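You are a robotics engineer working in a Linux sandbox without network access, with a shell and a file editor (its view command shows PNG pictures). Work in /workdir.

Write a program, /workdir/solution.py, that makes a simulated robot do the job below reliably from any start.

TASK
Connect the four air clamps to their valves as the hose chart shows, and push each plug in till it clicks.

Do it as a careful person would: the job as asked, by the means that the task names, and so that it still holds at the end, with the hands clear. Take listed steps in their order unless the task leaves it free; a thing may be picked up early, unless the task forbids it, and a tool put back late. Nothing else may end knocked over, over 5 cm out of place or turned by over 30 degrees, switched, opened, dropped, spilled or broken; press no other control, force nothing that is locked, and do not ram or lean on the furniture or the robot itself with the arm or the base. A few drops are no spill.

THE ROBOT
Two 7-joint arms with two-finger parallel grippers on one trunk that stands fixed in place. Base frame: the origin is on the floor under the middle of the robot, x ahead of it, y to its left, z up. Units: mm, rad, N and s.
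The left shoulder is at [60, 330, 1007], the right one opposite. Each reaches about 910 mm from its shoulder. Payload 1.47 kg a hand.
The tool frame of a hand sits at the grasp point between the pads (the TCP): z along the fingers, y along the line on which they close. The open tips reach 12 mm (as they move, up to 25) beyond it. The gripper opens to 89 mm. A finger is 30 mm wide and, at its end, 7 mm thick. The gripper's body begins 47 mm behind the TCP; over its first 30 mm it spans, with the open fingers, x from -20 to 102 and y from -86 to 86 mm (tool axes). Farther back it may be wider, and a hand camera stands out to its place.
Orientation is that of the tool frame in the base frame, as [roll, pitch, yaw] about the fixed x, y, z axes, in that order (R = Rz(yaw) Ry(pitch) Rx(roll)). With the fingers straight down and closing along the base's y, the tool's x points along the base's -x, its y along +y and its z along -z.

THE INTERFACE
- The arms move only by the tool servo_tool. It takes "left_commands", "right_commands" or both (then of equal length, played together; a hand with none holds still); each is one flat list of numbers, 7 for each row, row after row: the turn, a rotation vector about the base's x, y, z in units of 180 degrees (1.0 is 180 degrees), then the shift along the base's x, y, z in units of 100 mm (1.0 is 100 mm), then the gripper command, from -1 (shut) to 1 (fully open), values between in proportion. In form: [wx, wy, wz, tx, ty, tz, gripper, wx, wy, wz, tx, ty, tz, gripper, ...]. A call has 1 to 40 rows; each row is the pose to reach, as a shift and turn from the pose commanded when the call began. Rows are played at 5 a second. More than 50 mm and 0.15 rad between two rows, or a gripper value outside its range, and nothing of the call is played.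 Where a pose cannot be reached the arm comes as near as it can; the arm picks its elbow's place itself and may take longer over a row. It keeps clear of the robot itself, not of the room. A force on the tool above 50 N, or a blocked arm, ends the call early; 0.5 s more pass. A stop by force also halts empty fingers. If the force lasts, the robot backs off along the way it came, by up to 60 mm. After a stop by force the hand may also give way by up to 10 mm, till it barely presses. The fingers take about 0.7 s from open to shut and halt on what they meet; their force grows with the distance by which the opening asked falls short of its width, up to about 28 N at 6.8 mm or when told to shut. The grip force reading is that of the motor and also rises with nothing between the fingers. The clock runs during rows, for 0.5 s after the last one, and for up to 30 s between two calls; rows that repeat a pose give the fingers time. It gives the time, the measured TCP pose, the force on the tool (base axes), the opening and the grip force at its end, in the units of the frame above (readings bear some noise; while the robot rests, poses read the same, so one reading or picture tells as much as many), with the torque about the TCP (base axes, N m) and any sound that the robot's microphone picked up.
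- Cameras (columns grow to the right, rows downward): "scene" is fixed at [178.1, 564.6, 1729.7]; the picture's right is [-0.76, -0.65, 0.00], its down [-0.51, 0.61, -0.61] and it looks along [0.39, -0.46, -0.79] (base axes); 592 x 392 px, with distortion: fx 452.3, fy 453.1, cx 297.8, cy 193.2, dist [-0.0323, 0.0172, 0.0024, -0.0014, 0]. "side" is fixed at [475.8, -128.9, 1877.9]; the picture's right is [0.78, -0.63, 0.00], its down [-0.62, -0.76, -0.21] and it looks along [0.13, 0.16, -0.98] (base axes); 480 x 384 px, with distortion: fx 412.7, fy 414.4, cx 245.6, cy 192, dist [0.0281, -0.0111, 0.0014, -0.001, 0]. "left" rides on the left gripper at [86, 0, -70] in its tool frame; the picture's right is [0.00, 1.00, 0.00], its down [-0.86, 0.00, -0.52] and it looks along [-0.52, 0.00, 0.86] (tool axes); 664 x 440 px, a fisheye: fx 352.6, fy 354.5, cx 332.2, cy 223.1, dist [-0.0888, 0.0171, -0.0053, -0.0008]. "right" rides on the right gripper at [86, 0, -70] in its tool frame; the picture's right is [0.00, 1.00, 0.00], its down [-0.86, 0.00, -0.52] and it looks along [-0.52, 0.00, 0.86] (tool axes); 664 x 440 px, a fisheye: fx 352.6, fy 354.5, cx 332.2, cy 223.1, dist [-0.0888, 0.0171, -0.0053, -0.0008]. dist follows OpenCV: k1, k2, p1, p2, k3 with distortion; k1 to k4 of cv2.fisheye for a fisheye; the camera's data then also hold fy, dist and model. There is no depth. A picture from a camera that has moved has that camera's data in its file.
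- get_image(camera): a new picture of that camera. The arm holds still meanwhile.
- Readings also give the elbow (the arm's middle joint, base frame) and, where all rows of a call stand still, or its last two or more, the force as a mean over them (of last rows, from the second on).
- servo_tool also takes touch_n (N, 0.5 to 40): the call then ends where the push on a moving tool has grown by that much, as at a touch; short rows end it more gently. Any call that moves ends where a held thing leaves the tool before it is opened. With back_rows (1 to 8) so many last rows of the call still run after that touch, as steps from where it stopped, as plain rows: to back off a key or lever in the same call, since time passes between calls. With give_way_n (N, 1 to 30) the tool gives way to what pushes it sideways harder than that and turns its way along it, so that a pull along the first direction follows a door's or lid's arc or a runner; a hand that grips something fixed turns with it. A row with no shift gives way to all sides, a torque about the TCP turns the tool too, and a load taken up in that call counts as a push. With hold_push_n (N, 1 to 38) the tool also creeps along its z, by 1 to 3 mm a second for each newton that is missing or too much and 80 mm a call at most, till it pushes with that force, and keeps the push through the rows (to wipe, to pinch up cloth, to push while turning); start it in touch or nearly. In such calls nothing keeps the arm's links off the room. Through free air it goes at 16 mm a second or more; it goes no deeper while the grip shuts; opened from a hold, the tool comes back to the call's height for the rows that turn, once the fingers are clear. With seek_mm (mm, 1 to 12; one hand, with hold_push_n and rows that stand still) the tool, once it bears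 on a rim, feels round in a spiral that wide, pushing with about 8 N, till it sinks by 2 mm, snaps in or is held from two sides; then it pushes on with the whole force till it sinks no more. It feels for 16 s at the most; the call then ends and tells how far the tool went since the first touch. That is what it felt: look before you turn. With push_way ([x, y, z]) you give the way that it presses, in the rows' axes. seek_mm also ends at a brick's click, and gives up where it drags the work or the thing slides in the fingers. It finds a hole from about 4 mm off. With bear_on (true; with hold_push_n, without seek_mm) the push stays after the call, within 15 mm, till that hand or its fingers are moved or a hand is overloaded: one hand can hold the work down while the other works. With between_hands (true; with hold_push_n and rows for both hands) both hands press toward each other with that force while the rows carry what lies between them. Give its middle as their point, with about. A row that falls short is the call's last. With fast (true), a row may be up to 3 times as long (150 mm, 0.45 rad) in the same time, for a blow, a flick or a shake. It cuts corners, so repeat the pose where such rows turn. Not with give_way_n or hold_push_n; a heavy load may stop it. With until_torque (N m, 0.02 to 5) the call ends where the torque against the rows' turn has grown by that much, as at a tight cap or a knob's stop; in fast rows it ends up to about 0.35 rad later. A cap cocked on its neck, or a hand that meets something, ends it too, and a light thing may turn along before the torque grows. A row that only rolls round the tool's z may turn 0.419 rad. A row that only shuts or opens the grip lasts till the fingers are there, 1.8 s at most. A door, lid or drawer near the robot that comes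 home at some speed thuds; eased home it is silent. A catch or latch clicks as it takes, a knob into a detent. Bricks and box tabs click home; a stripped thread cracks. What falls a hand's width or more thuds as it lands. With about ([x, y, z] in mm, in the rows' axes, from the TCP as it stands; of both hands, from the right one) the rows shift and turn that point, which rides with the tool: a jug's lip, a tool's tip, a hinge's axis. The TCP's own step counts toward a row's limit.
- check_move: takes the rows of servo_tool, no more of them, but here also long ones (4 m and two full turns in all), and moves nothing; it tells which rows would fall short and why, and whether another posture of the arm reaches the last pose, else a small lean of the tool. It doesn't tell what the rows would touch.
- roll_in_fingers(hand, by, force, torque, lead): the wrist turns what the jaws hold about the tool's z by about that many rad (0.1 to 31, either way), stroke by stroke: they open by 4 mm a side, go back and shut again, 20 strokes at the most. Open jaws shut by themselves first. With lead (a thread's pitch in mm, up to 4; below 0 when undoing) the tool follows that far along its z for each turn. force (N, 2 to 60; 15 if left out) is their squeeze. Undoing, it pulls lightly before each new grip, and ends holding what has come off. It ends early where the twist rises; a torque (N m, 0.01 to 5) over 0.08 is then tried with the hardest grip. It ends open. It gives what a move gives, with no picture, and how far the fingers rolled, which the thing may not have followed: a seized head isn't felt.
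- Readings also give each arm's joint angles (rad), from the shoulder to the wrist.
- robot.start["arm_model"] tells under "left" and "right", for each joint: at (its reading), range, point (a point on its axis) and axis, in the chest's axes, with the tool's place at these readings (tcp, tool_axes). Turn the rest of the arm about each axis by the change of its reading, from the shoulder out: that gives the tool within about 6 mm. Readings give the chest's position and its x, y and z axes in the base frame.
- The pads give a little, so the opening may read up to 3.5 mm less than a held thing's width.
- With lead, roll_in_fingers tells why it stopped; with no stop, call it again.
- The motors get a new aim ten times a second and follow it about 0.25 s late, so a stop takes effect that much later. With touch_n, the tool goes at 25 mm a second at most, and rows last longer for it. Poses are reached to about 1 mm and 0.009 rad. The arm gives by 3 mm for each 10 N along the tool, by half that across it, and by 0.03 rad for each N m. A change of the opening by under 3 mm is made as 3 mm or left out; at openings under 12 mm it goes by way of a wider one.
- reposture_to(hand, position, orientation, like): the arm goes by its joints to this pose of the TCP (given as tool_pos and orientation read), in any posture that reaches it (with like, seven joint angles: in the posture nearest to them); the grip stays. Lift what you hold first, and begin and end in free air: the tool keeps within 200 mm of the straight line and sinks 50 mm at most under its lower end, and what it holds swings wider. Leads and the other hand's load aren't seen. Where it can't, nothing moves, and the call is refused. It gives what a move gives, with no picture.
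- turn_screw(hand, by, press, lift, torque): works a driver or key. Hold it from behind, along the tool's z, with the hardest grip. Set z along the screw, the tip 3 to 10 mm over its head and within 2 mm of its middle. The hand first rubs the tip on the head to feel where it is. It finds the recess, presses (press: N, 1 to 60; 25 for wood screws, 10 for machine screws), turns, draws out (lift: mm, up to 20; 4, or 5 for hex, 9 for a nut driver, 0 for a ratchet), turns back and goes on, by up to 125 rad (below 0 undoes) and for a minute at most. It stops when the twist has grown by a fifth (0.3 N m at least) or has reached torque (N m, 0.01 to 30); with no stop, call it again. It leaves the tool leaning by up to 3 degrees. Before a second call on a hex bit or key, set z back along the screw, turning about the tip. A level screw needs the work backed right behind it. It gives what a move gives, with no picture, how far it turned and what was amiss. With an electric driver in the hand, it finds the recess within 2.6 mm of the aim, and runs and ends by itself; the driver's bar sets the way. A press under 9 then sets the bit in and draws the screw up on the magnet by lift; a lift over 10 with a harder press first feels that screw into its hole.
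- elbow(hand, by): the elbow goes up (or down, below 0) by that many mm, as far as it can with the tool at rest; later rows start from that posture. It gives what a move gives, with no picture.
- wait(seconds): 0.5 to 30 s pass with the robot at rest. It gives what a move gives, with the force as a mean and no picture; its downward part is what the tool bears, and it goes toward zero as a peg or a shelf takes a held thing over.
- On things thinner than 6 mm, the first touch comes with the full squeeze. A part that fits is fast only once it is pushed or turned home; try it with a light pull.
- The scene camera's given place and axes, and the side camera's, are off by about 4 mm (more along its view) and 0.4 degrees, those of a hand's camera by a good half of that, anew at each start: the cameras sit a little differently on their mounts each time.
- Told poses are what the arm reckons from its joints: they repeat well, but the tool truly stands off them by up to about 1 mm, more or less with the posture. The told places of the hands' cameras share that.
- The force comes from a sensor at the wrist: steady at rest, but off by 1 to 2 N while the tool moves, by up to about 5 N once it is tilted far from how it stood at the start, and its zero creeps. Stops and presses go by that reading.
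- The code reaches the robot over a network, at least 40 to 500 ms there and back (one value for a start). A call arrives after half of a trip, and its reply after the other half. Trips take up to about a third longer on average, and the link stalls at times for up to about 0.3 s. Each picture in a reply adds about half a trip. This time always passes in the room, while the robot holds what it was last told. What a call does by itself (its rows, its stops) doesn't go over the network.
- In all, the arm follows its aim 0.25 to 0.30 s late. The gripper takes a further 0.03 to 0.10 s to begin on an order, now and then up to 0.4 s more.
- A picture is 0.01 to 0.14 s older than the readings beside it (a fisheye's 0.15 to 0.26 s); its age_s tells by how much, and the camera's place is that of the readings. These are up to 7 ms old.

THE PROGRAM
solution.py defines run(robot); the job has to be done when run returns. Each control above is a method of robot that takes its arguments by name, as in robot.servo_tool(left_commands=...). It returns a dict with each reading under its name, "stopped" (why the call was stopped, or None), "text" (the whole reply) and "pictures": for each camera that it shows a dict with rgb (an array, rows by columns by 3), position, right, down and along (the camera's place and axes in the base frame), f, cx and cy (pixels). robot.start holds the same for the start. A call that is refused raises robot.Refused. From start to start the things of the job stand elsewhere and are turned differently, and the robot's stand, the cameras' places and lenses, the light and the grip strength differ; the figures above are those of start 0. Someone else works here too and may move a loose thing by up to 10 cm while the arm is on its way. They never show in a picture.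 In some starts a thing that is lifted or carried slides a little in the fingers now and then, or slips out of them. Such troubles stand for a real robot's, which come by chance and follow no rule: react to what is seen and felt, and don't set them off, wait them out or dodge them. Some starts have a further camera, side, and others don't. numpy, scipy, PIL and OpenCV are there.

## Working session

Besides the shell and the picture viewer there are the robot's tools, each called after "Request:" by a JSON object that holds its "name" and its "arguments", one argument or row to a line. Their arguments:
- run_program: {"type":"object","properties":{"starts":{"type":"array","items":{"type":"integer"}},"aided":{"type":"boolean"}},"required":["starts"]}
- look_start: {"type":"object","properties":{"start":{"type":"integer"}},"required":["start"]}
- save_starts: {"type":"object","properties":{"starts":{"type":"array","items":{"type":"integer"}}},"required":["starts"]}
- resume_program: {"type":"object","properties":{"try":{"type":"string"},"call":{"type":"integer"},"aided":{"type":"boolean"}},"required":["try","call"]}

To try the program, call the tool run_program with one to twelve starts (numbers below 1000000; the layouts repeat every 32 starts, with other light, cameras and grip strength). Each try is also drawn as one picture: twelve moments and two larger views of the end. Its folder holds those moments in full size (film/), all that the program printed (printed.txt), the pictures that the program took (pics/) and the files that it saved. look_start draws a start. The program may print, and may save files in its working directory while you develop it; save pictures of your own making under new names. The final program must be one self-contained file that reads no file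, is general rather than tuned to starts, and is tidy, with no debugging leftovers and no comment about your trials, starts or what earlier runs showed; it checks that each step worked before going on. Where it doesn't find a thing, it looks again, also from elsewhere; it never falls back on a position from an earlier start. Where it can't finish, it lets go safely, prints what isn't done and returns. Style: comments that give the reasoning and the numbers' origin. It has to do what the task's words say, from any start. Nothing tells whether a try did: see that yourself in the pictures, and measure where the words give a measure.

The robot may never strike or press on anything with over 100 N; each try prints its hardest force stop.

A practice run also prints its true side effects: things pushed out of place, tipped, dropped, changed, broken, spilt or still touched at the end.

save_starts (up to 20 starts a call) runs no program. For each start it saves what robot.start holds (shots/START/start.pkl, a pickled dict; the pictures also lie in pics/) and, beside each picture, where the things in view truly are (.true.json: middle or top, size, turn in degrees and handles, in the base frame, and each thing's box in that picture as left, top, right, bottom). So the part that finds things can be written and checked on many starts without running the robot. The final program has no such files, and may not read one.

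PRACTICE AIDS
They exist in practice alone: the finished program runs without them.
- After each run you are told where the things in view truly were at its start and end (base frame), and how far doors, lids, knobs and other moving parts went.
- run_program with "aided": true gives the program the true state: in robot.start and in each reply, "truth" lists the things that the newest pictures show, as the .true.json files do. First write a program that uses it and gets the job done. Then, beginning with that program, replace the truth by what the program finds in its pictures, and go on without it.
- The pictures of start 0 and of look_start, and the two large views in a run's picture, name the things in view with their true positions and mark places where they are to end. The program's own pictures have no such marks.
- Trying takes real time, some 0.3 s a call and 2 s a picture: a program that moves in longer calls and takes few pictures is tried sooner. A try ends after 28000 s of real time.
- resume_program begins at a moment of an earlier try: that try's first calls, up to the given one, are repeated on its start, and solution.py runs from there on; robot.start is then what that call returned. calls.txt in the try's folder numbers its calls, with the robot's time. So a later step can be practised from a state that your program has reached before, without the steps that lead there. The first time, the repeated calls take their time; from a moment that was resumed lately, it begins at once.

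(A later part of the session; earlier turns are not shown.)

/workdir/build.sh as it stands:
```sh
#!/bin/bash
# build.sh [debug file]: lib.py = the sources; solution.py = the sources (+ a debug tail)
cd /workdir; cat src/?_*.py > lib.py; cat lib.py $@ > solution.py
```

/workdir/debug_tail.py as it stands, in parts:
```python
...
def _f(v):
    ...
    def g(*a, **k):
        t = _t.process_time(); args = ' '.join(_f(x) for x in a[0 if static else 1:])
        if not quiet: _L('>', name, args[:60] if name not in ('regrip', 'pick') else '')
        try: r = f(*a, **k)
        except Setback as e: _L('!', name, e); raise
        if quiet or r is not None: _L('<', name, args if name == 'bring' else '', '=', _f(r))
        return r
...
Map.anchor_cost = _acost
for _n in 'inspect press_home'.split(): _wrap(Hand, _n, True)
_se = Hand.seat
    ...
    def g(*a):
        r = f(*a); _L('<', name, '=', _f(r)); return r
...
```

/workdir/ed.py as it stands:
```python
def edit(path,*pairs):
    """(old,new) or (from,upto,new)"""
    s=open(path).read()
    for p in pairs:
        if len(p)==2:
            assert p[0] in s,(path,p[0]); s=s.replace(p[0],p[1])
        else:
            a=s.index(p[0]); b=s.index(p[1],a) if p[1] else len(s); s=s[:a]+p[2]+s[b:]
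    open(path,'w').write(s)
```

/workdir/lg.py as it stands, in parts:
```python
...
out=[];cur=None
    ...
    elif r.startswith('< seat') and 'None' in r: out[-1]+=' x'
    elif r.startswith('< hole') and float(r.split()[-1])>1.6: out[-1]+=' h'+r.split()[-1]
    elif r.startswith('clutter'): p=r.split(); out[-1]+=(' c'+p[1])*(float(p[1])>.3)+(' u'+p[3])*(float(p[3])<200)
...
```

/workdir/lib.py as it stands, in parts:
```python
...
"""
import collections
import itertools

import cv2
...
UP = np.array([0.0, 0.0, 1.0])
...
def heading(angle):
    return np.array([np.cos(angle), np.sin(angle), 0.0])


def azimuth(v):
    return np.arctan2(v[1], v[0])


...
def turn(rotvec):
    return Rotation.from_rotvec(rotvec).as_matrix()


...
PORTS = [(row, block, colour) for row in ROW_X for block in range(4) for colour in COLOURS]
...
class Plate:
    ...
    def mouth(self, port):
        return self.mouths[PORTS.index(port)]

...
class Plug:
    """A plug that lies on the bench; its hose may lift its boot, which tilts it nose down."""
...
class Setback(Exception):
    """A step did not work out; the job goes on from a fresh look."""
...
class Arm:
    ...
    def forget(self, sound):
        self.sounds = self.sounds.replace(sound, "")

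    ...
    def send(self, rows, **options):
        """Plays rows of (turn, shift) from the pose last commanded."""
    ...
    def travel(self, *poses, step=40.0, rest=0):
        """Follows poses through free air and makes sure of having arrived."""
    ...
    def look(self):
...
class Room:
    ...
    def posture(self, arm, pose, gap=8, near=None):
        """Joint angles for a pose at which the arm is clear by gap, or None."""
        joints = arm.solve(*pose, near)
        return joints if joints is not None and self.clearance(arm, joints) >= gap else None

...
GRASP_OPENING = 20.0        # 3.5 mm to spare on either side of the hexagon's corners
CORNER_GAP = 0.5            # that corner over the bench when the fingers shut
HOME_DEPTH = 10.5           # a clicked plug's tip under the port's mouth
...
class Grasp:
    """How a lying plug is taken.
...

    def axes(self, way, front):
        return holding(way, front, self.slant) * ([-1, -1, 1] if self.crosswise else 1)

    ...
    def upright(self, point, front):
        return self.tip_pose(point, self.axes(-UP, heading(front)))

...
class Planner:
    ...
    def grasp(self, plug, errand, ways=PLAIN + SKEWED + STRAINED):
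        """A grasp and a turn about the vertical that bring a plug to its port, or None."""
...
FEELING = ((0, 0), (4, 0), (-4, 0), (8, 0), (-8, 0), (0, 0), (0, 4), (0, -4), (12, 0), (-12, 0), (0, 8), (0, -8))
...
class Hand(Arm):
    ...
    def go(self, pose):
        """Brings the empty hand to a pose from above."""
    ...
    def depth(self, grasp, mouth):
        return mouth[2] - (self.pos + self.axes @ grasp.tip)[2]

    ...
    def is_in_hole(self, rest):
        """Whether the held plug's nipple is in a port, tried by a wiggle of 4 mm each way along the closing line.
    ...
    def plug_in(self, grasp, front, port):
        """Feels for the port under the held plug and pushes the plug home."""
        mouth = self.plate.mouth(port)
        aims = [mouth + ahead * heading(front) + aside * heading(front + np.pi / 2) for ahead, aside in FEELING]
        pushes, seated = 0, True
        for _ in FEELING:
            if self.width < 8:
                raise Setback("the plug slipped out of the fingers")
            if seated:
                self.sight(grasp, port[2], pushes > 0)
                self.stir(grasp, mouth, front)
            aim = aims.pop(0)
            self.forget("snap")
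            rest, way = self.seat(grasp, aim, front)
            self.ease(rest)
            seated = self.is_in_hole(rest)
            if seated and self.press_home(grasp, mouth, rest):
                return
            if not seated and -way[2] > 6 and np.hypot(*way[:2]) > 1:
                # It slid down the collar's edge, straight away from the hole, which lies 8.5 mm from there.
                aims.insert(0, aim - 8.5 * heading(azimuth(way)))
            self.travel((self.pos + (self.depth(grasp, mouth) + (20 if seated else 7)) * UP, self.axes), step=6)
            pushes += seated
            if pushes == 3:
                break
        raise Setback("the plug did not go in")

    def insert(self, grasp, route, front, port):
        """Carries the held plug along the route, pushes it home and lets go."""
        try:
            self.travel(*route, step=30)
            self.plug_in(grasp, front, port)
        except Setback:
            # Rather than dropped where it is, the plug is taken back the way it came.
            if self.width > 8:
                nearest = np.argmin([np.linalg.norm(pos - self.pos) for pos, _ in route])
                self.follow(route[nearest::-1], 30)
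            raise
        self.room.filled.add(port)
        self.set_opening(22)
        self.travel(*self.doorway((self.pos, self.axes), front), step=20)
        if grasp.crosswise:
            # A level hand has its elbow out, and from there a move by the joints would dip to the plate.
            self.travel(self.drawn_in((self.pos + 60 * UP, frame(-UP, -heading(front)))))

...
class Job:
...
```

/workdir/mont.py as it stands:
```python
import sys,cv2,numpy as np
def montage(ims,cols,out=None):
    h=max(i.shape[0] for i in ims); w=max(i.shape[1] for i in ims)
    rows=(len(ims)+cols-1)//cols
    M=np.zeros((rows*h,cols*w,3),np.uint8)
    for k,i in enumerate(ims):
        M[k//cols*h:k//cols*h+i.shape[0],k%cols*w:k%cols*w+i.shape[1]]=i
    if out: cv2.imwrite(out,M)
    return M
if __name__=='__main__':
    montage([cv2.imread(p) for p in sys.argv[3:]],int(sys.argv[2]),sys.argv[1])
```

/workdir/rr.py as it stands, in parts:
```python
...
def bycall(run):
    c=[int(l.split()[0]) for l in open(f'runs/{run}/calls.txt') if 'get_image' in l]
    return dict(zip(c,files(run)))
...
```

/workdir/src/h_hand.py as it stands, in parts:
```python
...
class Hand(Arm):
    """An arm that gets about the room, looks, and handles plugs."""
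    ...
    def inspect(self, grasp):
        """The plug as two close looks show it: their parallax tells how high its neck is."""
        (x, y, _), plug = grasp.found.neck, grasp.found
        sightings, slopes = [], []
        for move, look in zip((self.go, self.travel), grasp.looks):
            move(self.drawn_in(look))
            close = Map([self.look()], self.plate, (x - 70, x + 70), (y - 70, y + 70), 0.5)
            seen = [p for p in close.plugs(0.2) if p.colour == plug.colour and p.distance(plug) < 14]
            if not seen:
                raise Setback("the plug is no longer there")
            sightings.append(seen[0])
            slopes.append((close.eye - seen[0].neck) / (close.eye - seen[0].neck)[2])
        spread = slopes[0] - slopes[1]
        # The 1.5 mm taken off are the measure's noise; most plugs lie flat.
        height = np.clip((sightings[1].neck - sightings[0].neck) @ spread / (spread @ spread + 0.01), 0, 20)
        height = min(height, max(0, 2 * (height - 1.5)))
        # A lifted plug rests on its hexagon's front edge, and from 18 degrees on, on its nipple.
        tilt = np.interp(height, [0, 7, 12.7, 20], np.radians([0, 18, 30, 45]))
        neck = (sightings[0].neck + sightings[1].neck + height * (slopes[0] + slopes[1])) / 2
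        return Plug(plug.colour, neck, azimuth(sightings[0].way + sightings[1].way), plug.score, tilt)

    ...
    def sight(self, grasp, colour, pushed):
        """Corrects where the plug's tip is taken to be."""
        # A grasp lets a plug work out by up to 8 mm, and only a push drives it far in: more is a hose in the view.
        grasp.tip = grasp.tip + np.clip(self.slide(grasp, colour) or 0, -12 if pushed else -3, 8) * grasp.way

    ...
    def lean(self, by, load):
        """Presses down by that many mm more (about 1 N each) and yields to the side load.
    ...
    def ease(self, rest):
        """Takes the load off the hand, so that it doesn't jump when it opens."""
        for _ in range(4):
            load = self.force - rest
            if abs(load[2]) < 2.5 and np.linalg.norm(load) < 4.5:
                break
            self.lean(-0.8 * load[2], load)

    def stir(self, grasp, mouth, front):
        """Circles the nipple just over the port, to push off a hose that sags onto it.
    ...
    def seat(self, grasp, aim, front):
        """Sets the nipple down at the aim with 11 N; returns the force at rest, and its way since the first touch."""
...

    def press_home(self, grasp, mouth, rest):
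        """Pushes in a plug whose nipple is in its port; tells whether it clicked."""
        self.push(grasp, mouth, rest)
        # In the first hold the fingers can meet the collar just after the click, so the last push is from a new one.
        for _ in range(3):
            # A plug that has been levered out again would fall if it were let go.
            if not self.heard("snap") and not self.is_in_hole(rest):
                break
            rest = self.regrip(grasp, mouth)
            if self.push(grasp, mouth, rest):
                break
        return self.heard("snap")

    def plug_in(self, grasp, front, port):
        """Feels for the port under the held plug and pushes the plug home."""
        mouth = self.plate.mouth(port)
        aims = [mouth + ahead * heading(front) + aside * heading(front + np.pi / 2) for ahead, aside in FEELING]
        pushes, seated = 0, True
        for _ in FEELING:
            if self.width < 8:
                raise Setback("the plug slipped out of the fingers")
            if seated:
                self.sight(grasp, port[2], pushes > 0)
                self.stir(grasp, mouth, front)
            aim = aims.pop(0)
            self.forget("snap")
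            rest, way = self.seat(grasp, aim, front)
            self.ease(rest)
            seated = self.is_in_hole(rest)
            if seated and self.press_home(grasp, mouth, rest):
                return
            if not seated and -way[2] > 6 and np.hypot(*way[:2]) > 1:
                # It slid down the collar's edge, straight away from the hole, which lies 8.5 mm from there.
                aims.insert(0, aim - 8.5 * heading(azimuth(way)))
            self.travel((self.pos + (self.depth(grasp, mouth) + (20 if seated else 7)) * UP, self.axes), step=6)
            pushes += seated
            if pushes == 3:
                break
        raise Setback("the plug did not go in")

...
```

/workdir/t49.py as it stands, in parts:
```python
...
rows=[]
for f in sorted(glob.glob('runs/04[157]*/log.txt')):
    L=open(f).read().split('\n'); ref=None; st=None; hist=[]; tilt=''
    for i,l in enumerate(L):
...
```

```bash
cd /workdir && cat > pc2.py <<'E'
# crops of the fingers in pictures at calls
import sys
from rr import *
from mont import montage
ims=[]
for a in sys.argv[3:]:
    run,c=a.split(':'); B=bycall(run); k=min(B,key=lambda x:abs(x-int(c))); im=cv2.resize(cv2.imread(B[k])[200:440,250:415],None,fx=1.6,fy=1.6,interpolation=cv2.INTER_CUBIC); cv2.putText(im,'%s #%d'%(run[9:],k),(5,20),0,.6,(0,0,255),2); ims.append(im)
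montage(ims,int(sys.argv[2]),sys.argv[1])
E
python3 pc2.py v/a.png 5 047_start258:605 047_start263:413 047_start266:505 047_start260:1010 047_start258:905 047_start264:657 047_start267:142 047_start257:843 047_start256:70 047_start259:140
```

```text
(no output)
```

View /workdir/v/a.png

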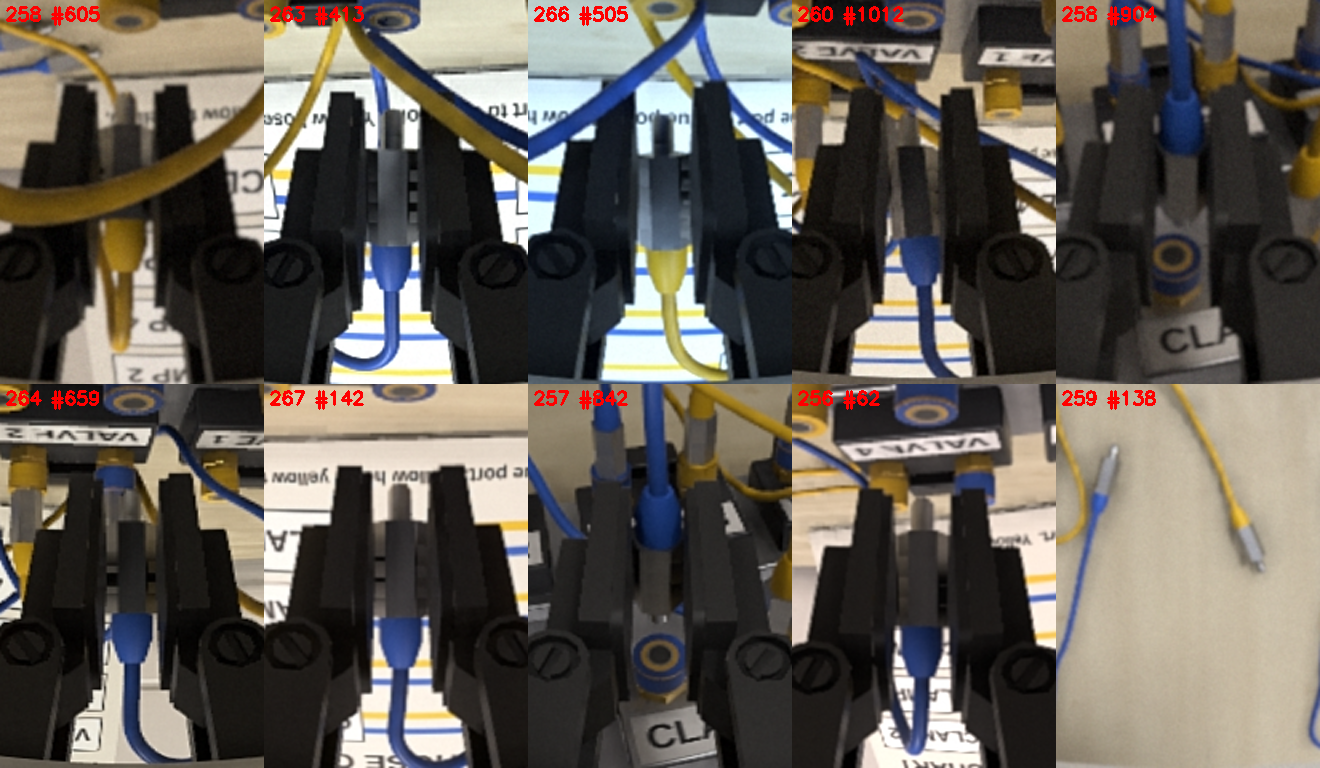

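```bash
cd /workdir && sed -i "s/ref=None; st=None; hist=\[\]; tilt=''/ref=None; st=None; hist=[]; tilt=''; s0=None/" t49.py && python3 t49.py
```

```text
603 282 264
F good [15.6 17.7 18.4 19.1 20.5 23.2 30.9 34.6]
off good [-1.5 -0.7 -0.2  0.3  0.8  1.2  1.6  1.9  3.7  7.3]
041_start198/ #549 V3b/35s0  s0 -0.4 n 1 F 31 off -0.6 dz 8.7 rg 3 False
041_start207/ #983 V1y/35s30  s0 3.5 n 2 F 32 off 7.3 dz 11.3 rg 3 False
041_start208/ #763 V4b/35s0  s0 0.1 n 1 F 20 off 0.2 dz 9.3 rg 0 False
045_start224/ #700 V1y/35s0  s0 -0.2 n 1 F 21 off 0.8 dz 12.1 rg 0 False
045_start224/ #723 V1y/35s0  s0 -0.2 n 2 F 32 off 2.8 dz 15.7 rg 0 False
045_start224/ #756 V1y/35s0  s0 -0.2 n 4 F 31 off 11.2 dz 17.0 rg 0 False
045_start251/ #649 V4y/35s0  s0 1.1 n 1 F 20 off 1.1 dz 10.5 rg 0 False
045_start251/ #1072 C2y/86s0  s0 -1.9 n 2 F 21 off 7.3 dz 8.8 rg 0 False
045_start251/ #1094 C2y/86s0  s0 -1.9 n 3 F 30 off -2.1 dz 11.9 rg 0 False
047_start258/ #922 C3b/86s0  s0 0.3 n 2 F 29 off 8.2 dz 3.2 rg 0 False
041_start194/ #445 V2b/35s0 t12 s0 -4.0 n 1 F 32 off -1.5 dz 5.9 rg 1 True
041_start197/ #131 V3b/35s0  s0 -1.7 n 1 F 31 off 1.9 dz 11.8 rg 1 True
041_start198/ #885 V1y/35s0  s0 1.8 n 1 F 32 off 0.6 dz 7.2 rg 1 True
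041_start199/ #1212 V3y/40s-40  s0 -3.0 n 1 F 30 off -0.2 dz 4.0 rg 2 True
041_start207/ #762 C3b/86s0  s0 0.8 n 2 F 23 off 7.3 dz 10.8 rg 1 True
041_start208/ #786 V4b/35s0  s0 0.1 n 2 F 33 off 3.4 dz 15.2 rg 1 True
045_start224/ #807 V1y/40s-20  s0 -2.7 n 1 F 33 off 0.8 dz 10.7 rg 1 True
045_start231/ #977 C3y/40s10  s0 -1.7 n 1 F 32 off 1.4 dz 11.9 rg 1 True
045_start231/ #1049 V1b/35s20  s0 -2.2 n 2 F 24 off 5.2 dz 11.6 rg 1 True
045_start233/ #726 V4y/35s0 t9 s0 -1.2 n 1 F 34 off -1.0 dz 6.9 rg 1 True
047_start258/ #412 V2b/35s0 t11 s0 -4.0 n 1 F 32 off -1.2 dz 7.4 rg 1 True
047_start258/ #1150 C3b/86s0 t20 s0 -3.2 n 2 F 32 off 6.3 dz 7.2 rg 3 True
047_start262/ #156 V2b/35s10  s0 -2.5 n 1 F 30 off 2.0 dz 11.9 rg 1 True
047_start264/ #1104 V4y/35s0  s0 ? n 1 F 32 off -0.2 dz 9.3 rg 1 True
047_start266/ #1069 V1b/35s0  s0 -0.9 n 1 F 32 off 0.1 dz 9.7 rg 2 True
047_start267/ #226 V3b/40s-10  s0 -1.9 n 6 F 30 off 1.1 dz 11.5 rg 1 True
047_start267/ #301 C1y/40s10  s0 -2.2 n 1 F 31 off 1.7 dz 11.6 rg 1 True
047_start268/ #590 V4y/40s0  s0 ? n 1 F 34 off 1.3 dz 11.2 rg 1 True
047_start269/ #253 V3b/40s0  s0 -1.2 n 1 F 31 off 1.0 dz 10.7 rg 1 True
047_start269/ #389 V2b/35s0  s0 0.1 n 1 F 32 off 0.7 dz 10.4 rg 1 True
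047_start269/ #984 C2y/40s-20  s0 -0.7 n 1 F 31 off 1.3 dz 11.0 rg 1 True
047_start269/ #1049 V1b/35s20  s0 -0.2 n 1 F 35 off 1.5 dz 11.3 rg 1 True
041_start199/ #93 C1y/35s0 t1 s0 -0.4 n 3 F 30 off -6.1 dz 6.7 rg 1 drop
041_start209/ #736 V4y/35s-30  s0 ? n 9 F 21 off 18.2 dz 8.7 rg 1 drop
041_start216/ #191 V2y/35s0 t11 s0 -3.0 n 5 F 30 off -7.2 dz 3.8 rg 1 drop
045_start235/ #640 V4y/35s-20  s0 -5.0 n 1 F 32 off 0.0 dz 6.9 rg 1 drop
045_start251/ #670 V4y/35s0  s0 1.1 n 2 F 22 off 3.8 dz 12.0 rg 1 drop
047_start258/ #625 V4y/35s-10  s0 ? n 2 F 32 off 6.9 dz 6.5 rg 1 drop
047_start263/ #453 V2b/35s0 t13 s0 -3.7 n 3 F 32 off -5.6 dz 4.1 rg 1 drop
047_start266/ #516 V3y/35s0 t19 s0 -7.5 n 1 F 32 off -0.2 dz 8.4 rg 1 drop
```

```bash
cd /workdir && sed -e "s/runs\/04\[157\]\*/runs\/0[34][024567]_*/" -e '/^R=/,$d' t49.py > t50.py && cat >> t50.py <<'E'
for r in sorted((r for r in rows if r['t'] and int(r['t'][1:])>=4),key=lambda r:int(r['t'][1:])): print(r['run'],r['call'],r['er'],r['t'],'s0',r['s0'],'n',r['n'],'F %.0f off %.1f dz %.1f'%(r['F'],r['off'],r['dz']),'rg',r['rg'],r['out'])
E
sed -i "s/0\[34\]\[024567\]_/0[34][0124567]_/" t50.py; python3 t50.py; grep -h "< inspect" runs/04[157]_*/log.txt | grep -c ")t[1-9][0-9]"; grep -h "< inspect" runs/04[157]_*/log.txt | wc -l
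```

```text
034_start139/ #251 V3y/40s-20 t4 s0 -1.7 n 1 F 24 off -0.7 dz 10.3 rg 0 True
034_start98/l #275 C4b/35s0 t4 s0 0.3 n 1 F 18 off -0.8 dz 8.0 rg 0 True
036_start1001 #131 V3b/35s0 t4 s0 -1.4 n 1 F 19 off 0.3 dz 7.9 rg 3 True
036_start155/ #417 C4b/35s-10 t4 s0 -0.2 n 1 F 22 off -0.3 dz 8.3 rg 0 True
036_start155/ #453 C4b/35s0 t4 s0 -2.7 n 1 F 24 off -0.6 dz 8.9 rg 0 True
036_start155/ #490 C4b/35s0 t4 s0 -1.4 n 1 F 22 off 0.2 dz 9.1 rg 0 True
036_start155/ #526 C4b/35s0 t4 s0 -2.2 n 1 F 21 off 0.6 dz 8.5 rg 0 True
036_start155/ #705 C3y/35s0 t4 s0 0.8 n 1 F 19 off 0.4 dz 5.8 rg 1 True
041_start192/ #247 V2y/35s10 t4 s0 1.3 n 1 F 23 off 1.2 dz 11.6 rg 1 True
041_start199/ #753 V2y/35s0 t4 s0 -0.2 n 1 F 18 off 0.8 dz 9.7 rg 2 True
047_start263/ #939 V4b/35s0 t4 s0 -1.9 n 1 F 25 off -0.2 dz 11.9 rg 1 True
034_start105/ #171 C1b/35s0 t5 s0 -0.2 n 1 F 18 off 0.0 dz 5.7 rg 1 True
036_start1007 #572 V2b/35s0 t5 s0 -1.9 n 2 F 20 off 4.1 dz 14.1 rg 2 True
041_start203/ #282 V3y/40s-20 t5 s0 -2.5 n 1 F 24 off 0.6 dz 7.8 rg 1 True
034_start96/l #540 C2b/86s0 t8 s0 -4.0 n 1 F 22 off 0.3 dz 8.9 rg 0 True
034_start96/l #849 C3y/86s0 t8 s0 -0.2 n 4 F 28 off -3.9 dz 8.5 rg 1 True
041_start199/ #1036 C3y/35s10 t8 s0 0.6 n 1 F 17 off -0.7 dz 5.6 rg 1 True
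041_start199/ #1129 C1y/35s0 t8 s0 2.8 n 1 F 22 off 0.4 dz 7.1 rg 1 True
047_start267/ #691 V2b/35s0 t8 s0 -1.4 n 1 F 24 off -0.5 dz 9.8 rg 3 True
034_start120/ #149 V2y/35s0 t9 s0 -0.9 n 3 F 30 off -3.7 dz 7.1 rg 1 True
041_start207/ #434 V2b/35s0 t9 s0 0.3 n 4 F 27 off -3.3 dz 6.3 rg 1 True
041_start219/ #822 C3y/86s0 t9 s0 0.1 n 1 F 21 off 0.4 dz 7.4 rg 1 True
045_start233/ #726 V4y/35s0 t9 s0 -1.2 n 1 F 34 off -1.0 dz 6.9 rg 1 True
047_start268/ #1004 V1b/35s0 t9 s0 ? n 1 F 23 off 0.9 dz 11.4 rg 1 True
036_start152/ #130 V2y/35s0 t10 s0 -1.2 n 1 F 22 off -1.1 dz 11.3 rg 0 True
034_start103/ #719 V2y/35s0 t11 s0 1.1 n 1 F 19 off 0.2 dz 7.3 rg 1 True
041_start216/ #191 V2y/35s0 t11 s0 -3.0 n 5 F 30 off -7.2 dz 3.8 rg 1 drop
047_start258/ #412 V2b/35s0 t11 s0 -4.0 n 1 F 32 off -1.2 dz 7.4 rg 1 True
034_start103/ #585 V2b/35s0 t12 s0 -1.2 n 1 F 31 off -1.5 dz 6.0 rg 1 True
034_start139/ #919 C2y/86s0 t12 s0 -1.9 n 1 F 23 off 1.0 dz 10.6 rg 0 True
036_start134/ #187 V2y/35s0 t12 s0 0.3 n 1 F 22 off -1.1 dz 11.0 rg 0 True
041_start194/ #445 V2b/35s0 t12 s0 -4.0 n 1 F 32 off -1.5 dz 5.9 rg 1 True
041_start198/ #703 V1b/35s0 t12 s0 -0.9 n 1 F 25 off -0.9 dz 10.6 rg 1 True
047_start266/ #629 V3y/40s-10 t12 s0 -1.4 n 1 F 36 off 0.0 dz 8.0 rg 1 True
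034_start105/ #829 C2b/35s0 t13 s0 -3.7 n 1 F 23 off 1.0 dz 9.3 rg 0 True
036_start166/ #551 V1b/35s0 t13 s0 -1.2 n 1 F 20 off 0.2 dz 10.2 rg 0 True
041_start222/ #131 V3y/40s-10 t13 s0 -0.4 n 1 F 24 off 0.6 dz 9.5 rg 1 True
047_start263/ #453 V2b/35s0 t13 s0 -3.7 n 3 F 32 off -5.6 dz 4.1 rg 1 drop
047_start263/ #506 C4b/35s0 t13 s0 -0.9 n 1 F 19 off 1.6 dz 7.8 rg 1 True
047_start259/ #718 C3b/86s0 t14 s0 0.1 n 1 F 24 off 1.1 dz 12.3 rg 1 True
034_start99/l #553 C3b/86s0 t15 s0 -3.2 n 1 F 22 off 0.7 dz 8.9 rg 0 True
045_start231/ #527 V2b/35s0 t15 s0 -1.4 n 1 F 23 off 0.4 dz 9.8 rg 1 True
036_start171/ #1073 C2y/86s0 t16 s0 -2.7 n 1 F 23 off 0.1 dz 10.3 rg 0 True
036_start134/ #948 V1b/40s0 t17 s0 -1.9 n 1 F 22 off 0.0 dz 8.6 rg 0 True
047_start266/ #516 V3y/35s0 t19 s0 -7.5 n 1 F 32 off -0.2 dz 8.4 rg 1 drop
047_start266/ #570 C1y/35s0 t19 s0 -1.2 n 1 F 24 off 0.7 dz 10.1 rg 1 True
047_start258/ #1150 C3b/86s0 t20 s0 -3.2 n 2 F 32 off 6.3 dz 7.2 rg 3 True
13
597
```

```bash
cd /workdir && cat > e.py <<'E'
from ed import edit
edit('src/h_hand.py',
('''        # A lifted plug rests on its hexagon's front edge, and from 18 degrees on, on its nipple.
        tilt = np.interp(height, [0, 7, 12.7, 20], np.radians([0, 18, 30, 45]))
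''','''        # A lifted plug rests on its hexagon's front edge, and from 18 degrees on, on its nipple.
        # The hand presses the rising hose down as it comes, which takes a third of that tilt back.
        tilt = np.interp(height, [0, 7, 12.7, 20], np.radians([0, 18, 30, 45])) * 2 / 3
'''),
('''    def press_home(self, grasp, mouth, rest):''','''    def straighten(self, grasp, mouth, front, rest):
        """Brings the hand over the port that the nipple is in, which rights a plug that has turned in the fingers."""
        for _ in range(12):
            load = self.force - rest
            # The arm's give puts the hand 1 mm ahead even when the plug is upright.
            off = (self.pos + self.axes @ grasp.tip - mouth) @ heading(front) - 1
            if abs(off) < 2 or np.hypot(*load[:2]) > 10:
                break
            if load[2] < 6:
                self.lean(3, load)
            else:
                self.send([(np.zeros(3), -2 * np.sign(off) * heading(front))])

    def press_home(self, grasp, mouth, rest):'''),
('''            if seated and self.press_home(grasp, mouth, rest):
                return
            if not seated and -way[2] > 6''','''            if seated:
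                self.straighten(grasp, mouth, front, rest)
                if self.press_home(grasp, mouth, rest):
                    return
            elif -way[2] > 6'''))
E
PYTHONPATH=. python3 e.py && cat > exp6.py <<'E'

_pi = Hand.plug_in; _K = [0]
def _truth(h, m, front):
    a, s = heading(front), heading(front + np.pi / 2)
    h.look(); T = _S['truth']; T = T['things'] if isinstance(T, dict) else T
    t = min((t for t in T if 'plug' in t['name']), key=lambda t: np.linalg.norm(t['centre'] - m)); d = t['centre'] - m
    return 'a%.0f z%.0f t%s' % (d @ a, d[2], t.get('tilt'))
_O = []
def _plug_in(h, g, front, port):
    m = h.plate.mouth(port); a = heading(front)
    h.sight(g, port[2], False); h.stir(g, m, front)
    rest, way = h.seat(g, m, front); want = (7, -5, -7, 5)[_K[0] % 4]; _K[0] += 1; F = 0
    for _ in range(12):
        off = (h.pos + h.axes @ g.tip - m) @ a
        if off * np.sign(want) > abs(want): break
        h.send([(np.zeros(3), 2 * np.sign(want) * a)]); F = max(F, abs((h.force - rest) @ a))
    h.ease(rest); h.travel((h.pos + 14 * UP, h.axes), step=6)
    _O[:] = [_f(port), 'sl%.0f' % np.degrees(g.slant), 'spoil %.1f F%.0f' % (off, F), _truth(h, m, front)]
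    try: _pi(h, g, front, port); _O.append('OK')
    finally: print(*_O)
Hand.plug_in = _plug_in
_sr = Hand.straighten
def _str(h, g, m, front, rest):
    off = lambda: (h.pos + h.axes @ g.tip - m) @ heading(front)
    _O.append('| off %.1f %s' % (off(), _truth(h, m, front))); _sr(h, g, m, front, rest); _O.append('-> %.1f %s F%s' % (off(), _truth(h, m, front), h.force - rest))
Hand.straighten = _str
_s2 = Hand.seat
def _seat2(h, g, aim, f): _O.append('.'); return _s2(h, g, aim, f)
Hand.seat = _seat2
_st = Job.step; _N = [0]
def _step(j):
    _N[0] += 1
    if _N[0] > 4: j.room.filled = set(PORTS); j.check_ports = lambda: None; return
    _st(j)
Job.step = _step
E
./build.sh debug_tail.py exp6.py && python3 -c "import solution"
```

```text
(no output)
```

Request:
{"name": "run_program", "arguments": {
  "starts": [3,12,13],
  "aided": true
}}

```text
start 3: the program ran to its end; ended at 786 s after 673 calls; force stops 0; side effects: none; picture: runs/048_start3/film.png
truly, at the start (base frame, mm): blue hose middle [580.0, 359.0, 743.0]; blue hose plug middle [589.0, 252.0, 746.0], turned 85.0 degrees; blue hose plug middle [551.0, 256.0, 746.0], turned 84.0 degrees; yellow hose middle [560.0, -381.0, 743.0]; yellow hose plug middle [617.0, -290.0, 746.0], turned 68.0 degrees; yellow hose plug middle [581.0, -276.0, 746.0], turned 68.0 degrees; blue hose middle [705.0, -355.0, 743.0]; blue hose plug middle [701.0, -248.0, 746.0], turned 102.0 degrees; blue hose plug middle [664.0, -256.0, 746.0], turned 102.0 degrees; yellow hose middle [653.0, 314.0, 743.0]; yellow hose plug middle [686.0, 212.0, 746.0], turned 97.0 degrees; yellow hose plug middle [648.0, 207.0, 746.0], turned 97.0 degrees; blue hose middle [787.0, 343.0, 743.0]; blue hose plug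 middle [778.0, 237.0, 746.0], turned -106.0 degrees; blue hose plug middle [738.0, 246.0, 746.0], turned 2.0 degrees; yellow hose middle [764.0, -397.0, 743.0]
truly, at the end (base frame, mm): blue hose middle [580.0, 359.0, 743.0]; blue hose plug middle [589.0, 252.0, 746.0], turned 85.0 degrees; blue hose plug middle [551.0, 256.0, 746.0], turned 77.0 degrees; yellow hose middle [560.0, -381.0, 743.0]; yellow hose plug middle [617.0, -290.0, 746.0], turned 68.0 degrees; yellow hose plug middle [581.0, -276.0, 746.0], turned 68.0 degrees; blue hose middle [705.0, -355.0, 743.0]; blue hose plug middle [701.0, -248.0, 746.0], turned 102.0 degrees; blue hose plug middle [664.0, -256.0, 746.0], turned 102.0 degrees; yellow hose middle [674.0, 165.0, 783.0]; yellow hose plug middle [625.0, 82.0, 806.0], turned -85.0 degrees; yellow hose plug middle [653.0, 300.0, 746.0], turned 142.0 degrees; blue hose middle [787.0, 343.0, 743.0]; blue hose plug middle [778.0, 237.0, 746.0], turned -106.0 degrees; blue hose plug middle [738.0, 246.0, 746.0], turned 2.0 degrees; yellow hose middle [764.0, -397.0, 743.0]
C1y sl35 spoil 12.1 F13 a14 z31 t36 . . . . . . . . . . . .
trying again: the plug did not go in
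C1y sl35 spoil -6.2 F20 a-5 z31 t15 . . . | off -6.8 a-4 z20 t12 -> -2.0 a-0 z19 t0 F[10.5 -2.   6.8] OK
V3y sl35 spoil -7.1 F14 a-7 z32 t18 . . . . . | off -8.2 a-7 z20 t18 -> 3.0 a6 z19 t16 F[-5.6  2.3  8.9]
trying again: the fingers shut to 0.0 mm, which is not the plug alone
C1y sl35 spoil 5.2 F12 a8 z31 t12 . . | off 4.6 a4 z20 t11 -> 2.7 a1 z19 t4 F[-7.4  1.3 11.1] OK
end t=786 real=1039 calls=673

start 12: the program ran to its end; ended at 814 s after 653 calls; force stops 0; side effects: none; picture: runs/048_start12/film.png
truly, at the start (base frame, mm): blue hose middle [641.0, 351.0, 743.0]; blue hose plug middle [625.0, 245.0, 746.0], turned 73.0 degrees; blue hose plug middle [589.0, 257.0, 746.0], turned 64.0 degrees; yellow hose middle [539.0, -370.0, 743.0]; yellow hose plug middle [604.0, -284.0, 746.0], turned 63.0 degrees; yellow hose plug middle [570.0, -267.0, 746.0], turned 63.0 degrees; blue hose middle [723.0, -386.0, 743.0]; blue hose plug middle [698.0, -281.0, 746.0], turned 114.0 degrees; blue hose plug middle [663.0, -297.0, 746.0], turned 113.0 degrees; yellow hose middle [707.0, 352.0, 743.0]; yellow hose plug middle [706.0, 245.0, 746.0], turned 52.0 degrees; yellow hose plug middle [669.0, 252.0, 746.0], turned 37.0 degrees; blue hose middle [803.0, 208.0, 743.0]; blue hose plug middle [834.0, 103.0, 746.0], turned 97.0 degrees; blue hose plug middle [797.0, 108.0, 746.0], turned 73.0 degrees; yellow hose middle [760.0, -220.0, 743.0]
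truly, at the end (base frame, mm): blue hose middle [633.0, 446.0, 744.0]; blue hose plug middle [555.0, 453.0, 746.0], turned -158.0 degrees; blue hose plug middle [557.0, 478.0, 746.0], turned 19.0 degrees; yellow hose middle [539.0, -370.0, 743.0]; yellow hose plug middle [604.0, -284.0, 746.0], turned 63.0 degrees; yellow hose plug middle [570.0, -267.0, 746.0], turned 63.0 degrees; blue hose middle [723.0, -386.0, 743.0]; blue hose plug middle [698.0, -281.0, 746.0], turned 114.0 degrees; blue hose plug middle [663.0, -297.0, 746.0], turned 113.0 degrees; yellow hose middle [597.0, 319.0, 751.0]; yellow hose plug middle [647.0, 333.0, 747.0], turned 9.0 degrees; yellow hose plug middle [700.0, 320.0, 746.0], turned 97.0 degrees; blue hose middle [645.0, 311.0, 758.0]; blue hose plug middle [755.0, 193.0, 746.0], turned 78.0 degrees; blue hose plug middle [521.0, 380.0, 746.0], turned -172.0 degrees; yellow hose middle [760.0, -220.0, 743.0]
C1b sl35 spoil 8.8 F11 a10 z31 t24 . . . . . . . . . . . .
trying again: the plug did not go in
C1b sl35 spoil -5.9 F19 a-19 z35 t22 . . . . . . . . . . . .
trying again: the plug did not go in
C1y sl35 spoil -7.4 F18 a-14 z36 t22 . . . . . | off -9.0 a-8 z19 t21 -> -6.0 a-6 z18 t16 F[11.9 -2.   5.6]
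trying again: the fingers shut to 0.0 mm, which is not the plug alone
end t=814 real=1065 calls=653

start 13: the program ran to its end; ended at 972 s after 654 calls; force stops 0; side effects: none; picture: runs/048_start13/film.png
truly, at the start (base frame, mm): blue hose middle [555.0, 297.0, 743.0]; blue hose plug middle [619.0, 211.0, 746.0], turned 117.0 degrees; blue hose plug middle [585.0, 194.0, 746.0], turned 116.0 degrees; yellow hose middle [529.0, -368.0, 743.0]; yellow hose plug middle [592.0, -282.0, 746.0], turned 64.0 degrees; yellow hose plug middle [558.0, -265.0, 746.0], turned 64.0 degrees; blue hose middle [683.0, -369.0, 743.0]; blue hose plug middle [685.0, -266.0, 746.0], turned 38.0 degrees; blue hose plug middle [648.0, -266.0, 746.0], turned 109.0 degrees; yellow hose middle [688.0, 323.0, 743.0]; yellow hose plug middle [704.0, 217.0, 746.0], turned 88.0 degrees; yellow hose plug middle [666.0, 218.0, 746.0], turned 88.0 degrees; blue hose middle [786.0, 196.0, 743.0]; blue hose plug middle [823.0, 92.0, 746.0], turned 98.0 degrees; blue hose plug middle [785.0, 93.0, 746.0], turned 81.0 degrees; yellow hose middle [809.0, -283.0, 747.0]
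truly, at the end (base frame, mm): blue hose middle [680.0, 234.0, 753.0]; blue hose plug middle [609.0, 164.0, 748.0], turned -179.0 degrees; blue hose plug middle [605.0, 317.0, 746.0], turned 47.0 degrees; yellow hose middle [529.0, -368.0, 743.0]; yellow hose plug middle [592.0, -282.0, 746.0], turned 64.0 degrees; yellow hose plug middle [558.0, -265.0, 746.0], turned 64.0 degrees; blue hose middle [683.0, -369.0, 743.0]; blue hose plug middle [685.0, -266.0, 746.0], turned 38.0 degrees; blue hose plug middle [648.0, -266.0, 746.0], turned 109.0 degrees; yellow hose middle [751.0, 328.0, 756.0]; yellow hose plug middle [716.0, 251.0, 746.0], turned -133.0 degrees; yellow hose plug middle [677.0, 424.0, 746.0], turned 43.0 degrees; blue hose middle [786.0, 196.0, 743.0]; blue hose plug middle [823.0, 92.0, 746.0], turned 102.0 degrees; blue hose plug middle [785.0, 93.0, 746.0], turned 80.0 degrees; yellow hose middle [809.0, -283.0, 747.0]
C1y sl35 spoil 8.6 F11 a9 z31 t24 . . . . . . . . . . . .
trying again: the plug did not go in
C1b sl35 spoil -6.2 F11 a-13 z33 t25 . . . . . | off -9.0 a-11 z14 t33 -> -9.1 a-11 z14 t32 F[10.4  0.3  7.5]
trying again: the fingers shut to 0.0 mm, which is not the plug alone
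C1y sl35 spoil -7.4 F14 a-13 z-48 t100 . . . . . . . . . . . .
trying again: the plug did not go in
end t=972 real=1260 calls=654
```

```bash
cd /workdir && cat > e.py <<'E'
from ed import edit
edit('src/h_hand.py',
('''    def straighten(self, grasp''','''    def press_home(''','''    def straighten(self, grasp, mouth, front):
        """Allows for a plug having turned in the fingers, if the place where it found the hole shows that.

        Pushed in at over 13 degrees it jams, and topples when it is let go. Tells whether the grasp was corrected.
        """
        # The arm's give puts the hand 1 mm ahead even when the plug is upright.
        off = (self.pos + self.axes @ grasp.tip - mouth) @ heading(front) - 1
        for share in (1, 0.75, 0.5) if abs(off) > 3.5 else ():
            angle = share * np.arctan(off / PIVOT)
            down = grasp.pivoted(angle).upright(mouth - HOME_DEPTH * UP, front)
            if self.room.posture(self, down, 2, self.joints) is not None:
                return grasp.pivoted(angle)
        return None

'''),
('''        aims = [mouth + ahead''','''    def insert(self''','''        places = [mouth + ahead * heading(front) + aside * heading(front + np.pi / 2) for ahead, aside in FEELING]
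        aims, finds, seated = list(places), 0, True
        for _ in FEELING:
            if self.width < 8:
                raise Setback("the plug slipped out of the fingers")
            if seated:
                self.sight(grasp, port[2], finds > 0)
                self.stir(grasp, mouth, front)
            aim = aims.pop(0)
            self.forget("snap")
            rest, way = self.seat(grasp, aim, front)
            self.ease(rest)
            seated = self.is_in_hole(rest)
            straight = seated and finds < 2 and self.straightened(grasp, mouth, front)
            if seated and not straight and self.press_home(grasp, mouth, rest):
                return
            self.travel((self.pos + (self.depth(grasp, mouth) + (20 if seated else 7)) * UP, self.axes), step=6)
            if straight:
                grasp, aims = straight, list(places)
            elif not seated and -way[2] > 6 and np.hypot(*way[:2]) > 1:
                # It slid down the collar's edge, straight away from the hole, which lies 8.5 mm from there.
                aims.insert(0, aim - 8.5 * heading(azimuth(way)))
            finds += seated
            if finds == 4:
                break
        raise Setback("the plug did not go in")

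'''),
('''    def straighten(self, grasp, mouth, front):
        """Allows for a plug having turned in the fingers, if the place where it found the hole shows that.

        Pushed in at over 13 degrees it jams, and topples when it is let go. Tells whether the grasp was corrected.
        """''','''    def straightened(self, grasp, mouth, front):
        """A corrected grasp if the place where the hole was found shows that the plug has turned in the fingers.

        Pushed in at over 13 degrees, a plug jams, and topples when it is let go.
        """'''),
('''            angle = share * np.arctan(off / PIVOT)
            down = grasp.pivoted(angle).upright(mouth - HOME_DEPTH * UP, front)
            if self.room.posture(self, down, 2, self.joints) is not None:
                return grasp.pivoted(angle)''','''            better = grasp.pivoted(share * np.arctan(off / PIVOT))
            if self.room.posture(self, better.upright(mouth - HOME_DEPTH * UP, front), 2, self.joints) is not None:
                return better'''))
edit('src/g_plan.py',
('''CORNER_GAP = 0.5 ''','''PIVOT = 24.0                # a held plug turns between the pads about a point this far behind its tip
CORNER_GAP = 0.5 '''),
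('''    def axes(self, way, front):''','''    def pivoted(self, angle):
        """This grasp after the plug has turned in the fingers, its tip going away from the camera."""
        grasp, spin = copy.copy(self), turn(angle * np.cross(self.front, self.way))
        grasp.slant, grasp.way, grasp.front = self.slant - angle, spin @ self.way, spin @ self.front
        grasp.tip = self.tip + PIVOT * (grasp.way - self.way)
        return grasp

    def axes(self, way, front):'''))
edit('src/a_geo.py',('import collections\n','import collections\nimport copy\n'))
edit('debug_tail.py',("for _n in 'inspect press_home'.split()","for _n in 'inspect press_home straightened'.split()"))
edit('lg.py',("""    elif r.startswith('< hole')""","""    elif r.startswith('< straightened') and 'None' not in r: out[-1]+=' STR'+r.split()[-1][:-1]
    elif r.startswith('< hole')"""))
E
PYTHONPATH=. python3 e.py && cat > exp6.py <<'E'

_pi = Hand.plug_in; _K = [0]
def _truth(h, m, front):
    a, s = heading(front), heading(front + np.pi / 2)
    h.look(); T = _S['truth']; T = T['things'] if isinstance(T, dict) else T
    t = min((t for t in T if 'plug' in t['name']), key=lambda t: np.linalg.norm(t['centre'] - m)); d = t['centre'] - m
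    return 'z%.0f t%s' % (d[2], t.get('tilt'))
_O = []
def _plug_in(h, g, front, port):
    want = (12, -17, -12, 17)[_K[0] % 4]; _K[0] += 1
    _O[:] = [_f(port), 'sl%.0f' % np.degrees(g.slant), 'spoil', want]
    try: _pi(h, g.pivoted(np.radians(want)), front, port); _O.append('OK')
    finally: print(*_O)
Hand.plug_in = _plug_in
_sr = Hand.straightened
def _str(h, g, m, front):
    _O.append('| off %.1f %s' % ((h.pos + h.axes @ g.tip - m) @ heading(front), _truth(h, m, front))); r = _sr(h, g, m, front); _O.append('sl%.0f' % np.degrees(r.slant) if r else '-'); return r
Hand.straightened = _str
_s2 = Hand.seat
def _seat2(h, g, aim, f): _O.append('.'); return _s2(h, g, aim, f)
Hand.seat = _seat2
_st = Job.step; _N = [0]
def _step(j):
    _N[0] += 1
    if _N[0] > 4: j.room.filled = set(PORTS); j.check_ports = lambda: None; return
    _st(j)
Job.step = _step
E
./build.sh debug_tail.py exp6.py && python3 - <<'E'
from lib import *
for sl in (35,86):
    p=Plug(None,np.array([600.,300,746]),0.3,1); g=Grasp(p,740.5,np.radians(sl)); b=g.pivoted(0.3)
    for x in (g,b):
        pos,ax=x.upright(np.zeros(3),0.); print(np.round(ax@x.way,3),np.round(ax@x.front,3),np.round(pos,1))
    pos,ax=g.upright(np.zeros(3),0.); print('tip of b in g pose',np.round(pos+ax@b.tip,1))
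E
```

```text
[ 0. -0. -1.] [ 1.  0. -0.] [21.5  0.  31.6]
[ 0. -0. -1.] [ 1. -0. -0.] [18.2  0.  37.6]
tip of b in g pose [-7.1  0.   1.1]
[ 0. -0. -1.] [1. 0. 0.] [20.7 -0.  29.3]
[-0. -0. -1.] [ 1. -0. -0.] [18.2 -0.  35.1]
tip of b in g pose [-7.1  0.   1.1]
```

```bash
cd /workdir && ls && cat build.sh && cat exp6.py && wc -l src/*
```

```text
base.py
build.sh
dbg.py
debug_tail.py
e.py
ed.py
exp1.py
exp2.py
exp3.py
exp4.py
exp5.py
exp6.py
fl.py
geo.py
kin.py
lg.py
lg.sh
lib.py
log.txt
mkres.py
mm.py
mont.py
old
pc.py
pc2.py
pics
pv.py
res.py
rr.py
runs
rv.sh
shots
show.sh
solution.py
sp.py
src
start0
t1.py
t10.py
t11.py
t12.py
t13.py
t14.py
t15.py
t16.py
t17.py
t18.py
t19.py
t2.py
t20.py
t21.py
t22.py
t23.py
t24.py
t25.py
t26.py
t27.py
t28.py
t29.py
t3.py
t30.py
t31.py
t32.py
t33.py
t34.py
t35.py
t36.py
t37.py
t38.py
t39.py
t4.py
t40.py
t41.py
t42.py
t43.py
t44.py
t45.py
t46.py
t47.py
t48.py
t49.py
t5.py
t50.py
t6.py
t7.py
t8.py
t9.py
tt.py
up.py
v
#!/bin/bash
# build.sh [debug file]: lib.py = the sources; solution.py = the sources (+ a debug tail)
cd /workdir; cat src/?_*.py > lib.py; cat lib.py $@ > solution.py

_pi = Hand.plug_in; _K = [0]
def _truth(h, m, front):
    a, s = heading(front), heading(front + np.pi / 2)
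    h.look(); T = _S['truth']; T = T['things'] if isinstance(T, dict) else T
    t = min((t for t in T if 'plug' in t['name']), key=lambda t: np.linalg.norm(t['centre'] - m)); d = t['centre'] - m
    return 'z%.0f t%s' % (d[2], t.get('tilt'))
_O = []
def _plug_in(h, g, front, port):
    want = (12, -17, -12, 17)[_K[0] % 4]; _K[0] += 1
    _O[:] = [_f(port), 'sl%.0f' % np.degrees(g.slant), 'spoil', want]
    try: _pi(h, g.pivoted(np.radians(want)), front, port); _O.append('OK')
    finally: print(*_O)
Hand.plug_in = _plug_in
_sr = Hand.straightened
def _str(h, g, m, front):
    _O.append('| off %.1f %s' % ((h.pos + h.axes @ g.tip - m) @ heading(front), _truth(h, m, front))); r = _sr(h, g, m, front); _O.append('sl%.0f' % np.degrees(r.slant) if r else '-'); return r
Hand.straightened = _str
_s2 = Hand.seat
def _seat2(h, g, aim, f): _O.append('.'); return _s2(h, g, aim, f)
Hand.seat = _seat2
_st = Job.step; _N = [0]
def _step(j):
    _N[0] += 1
    if _N[0] > 4: j.room.filled = set(PORTS); j.check_ports = lambda: None; return
    _st(j)
Job.step = _step
  128 src/a_geo.py
  122 src/b_plate.py
  220 src/c_bench.py
   81 src/d_chart.py
  179 src/e_arm.py
   64 src/f_room.py
  313 src/g_plan.py
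  377 src/h_hand.py
  271 src/i_job.py
 1755 total
```

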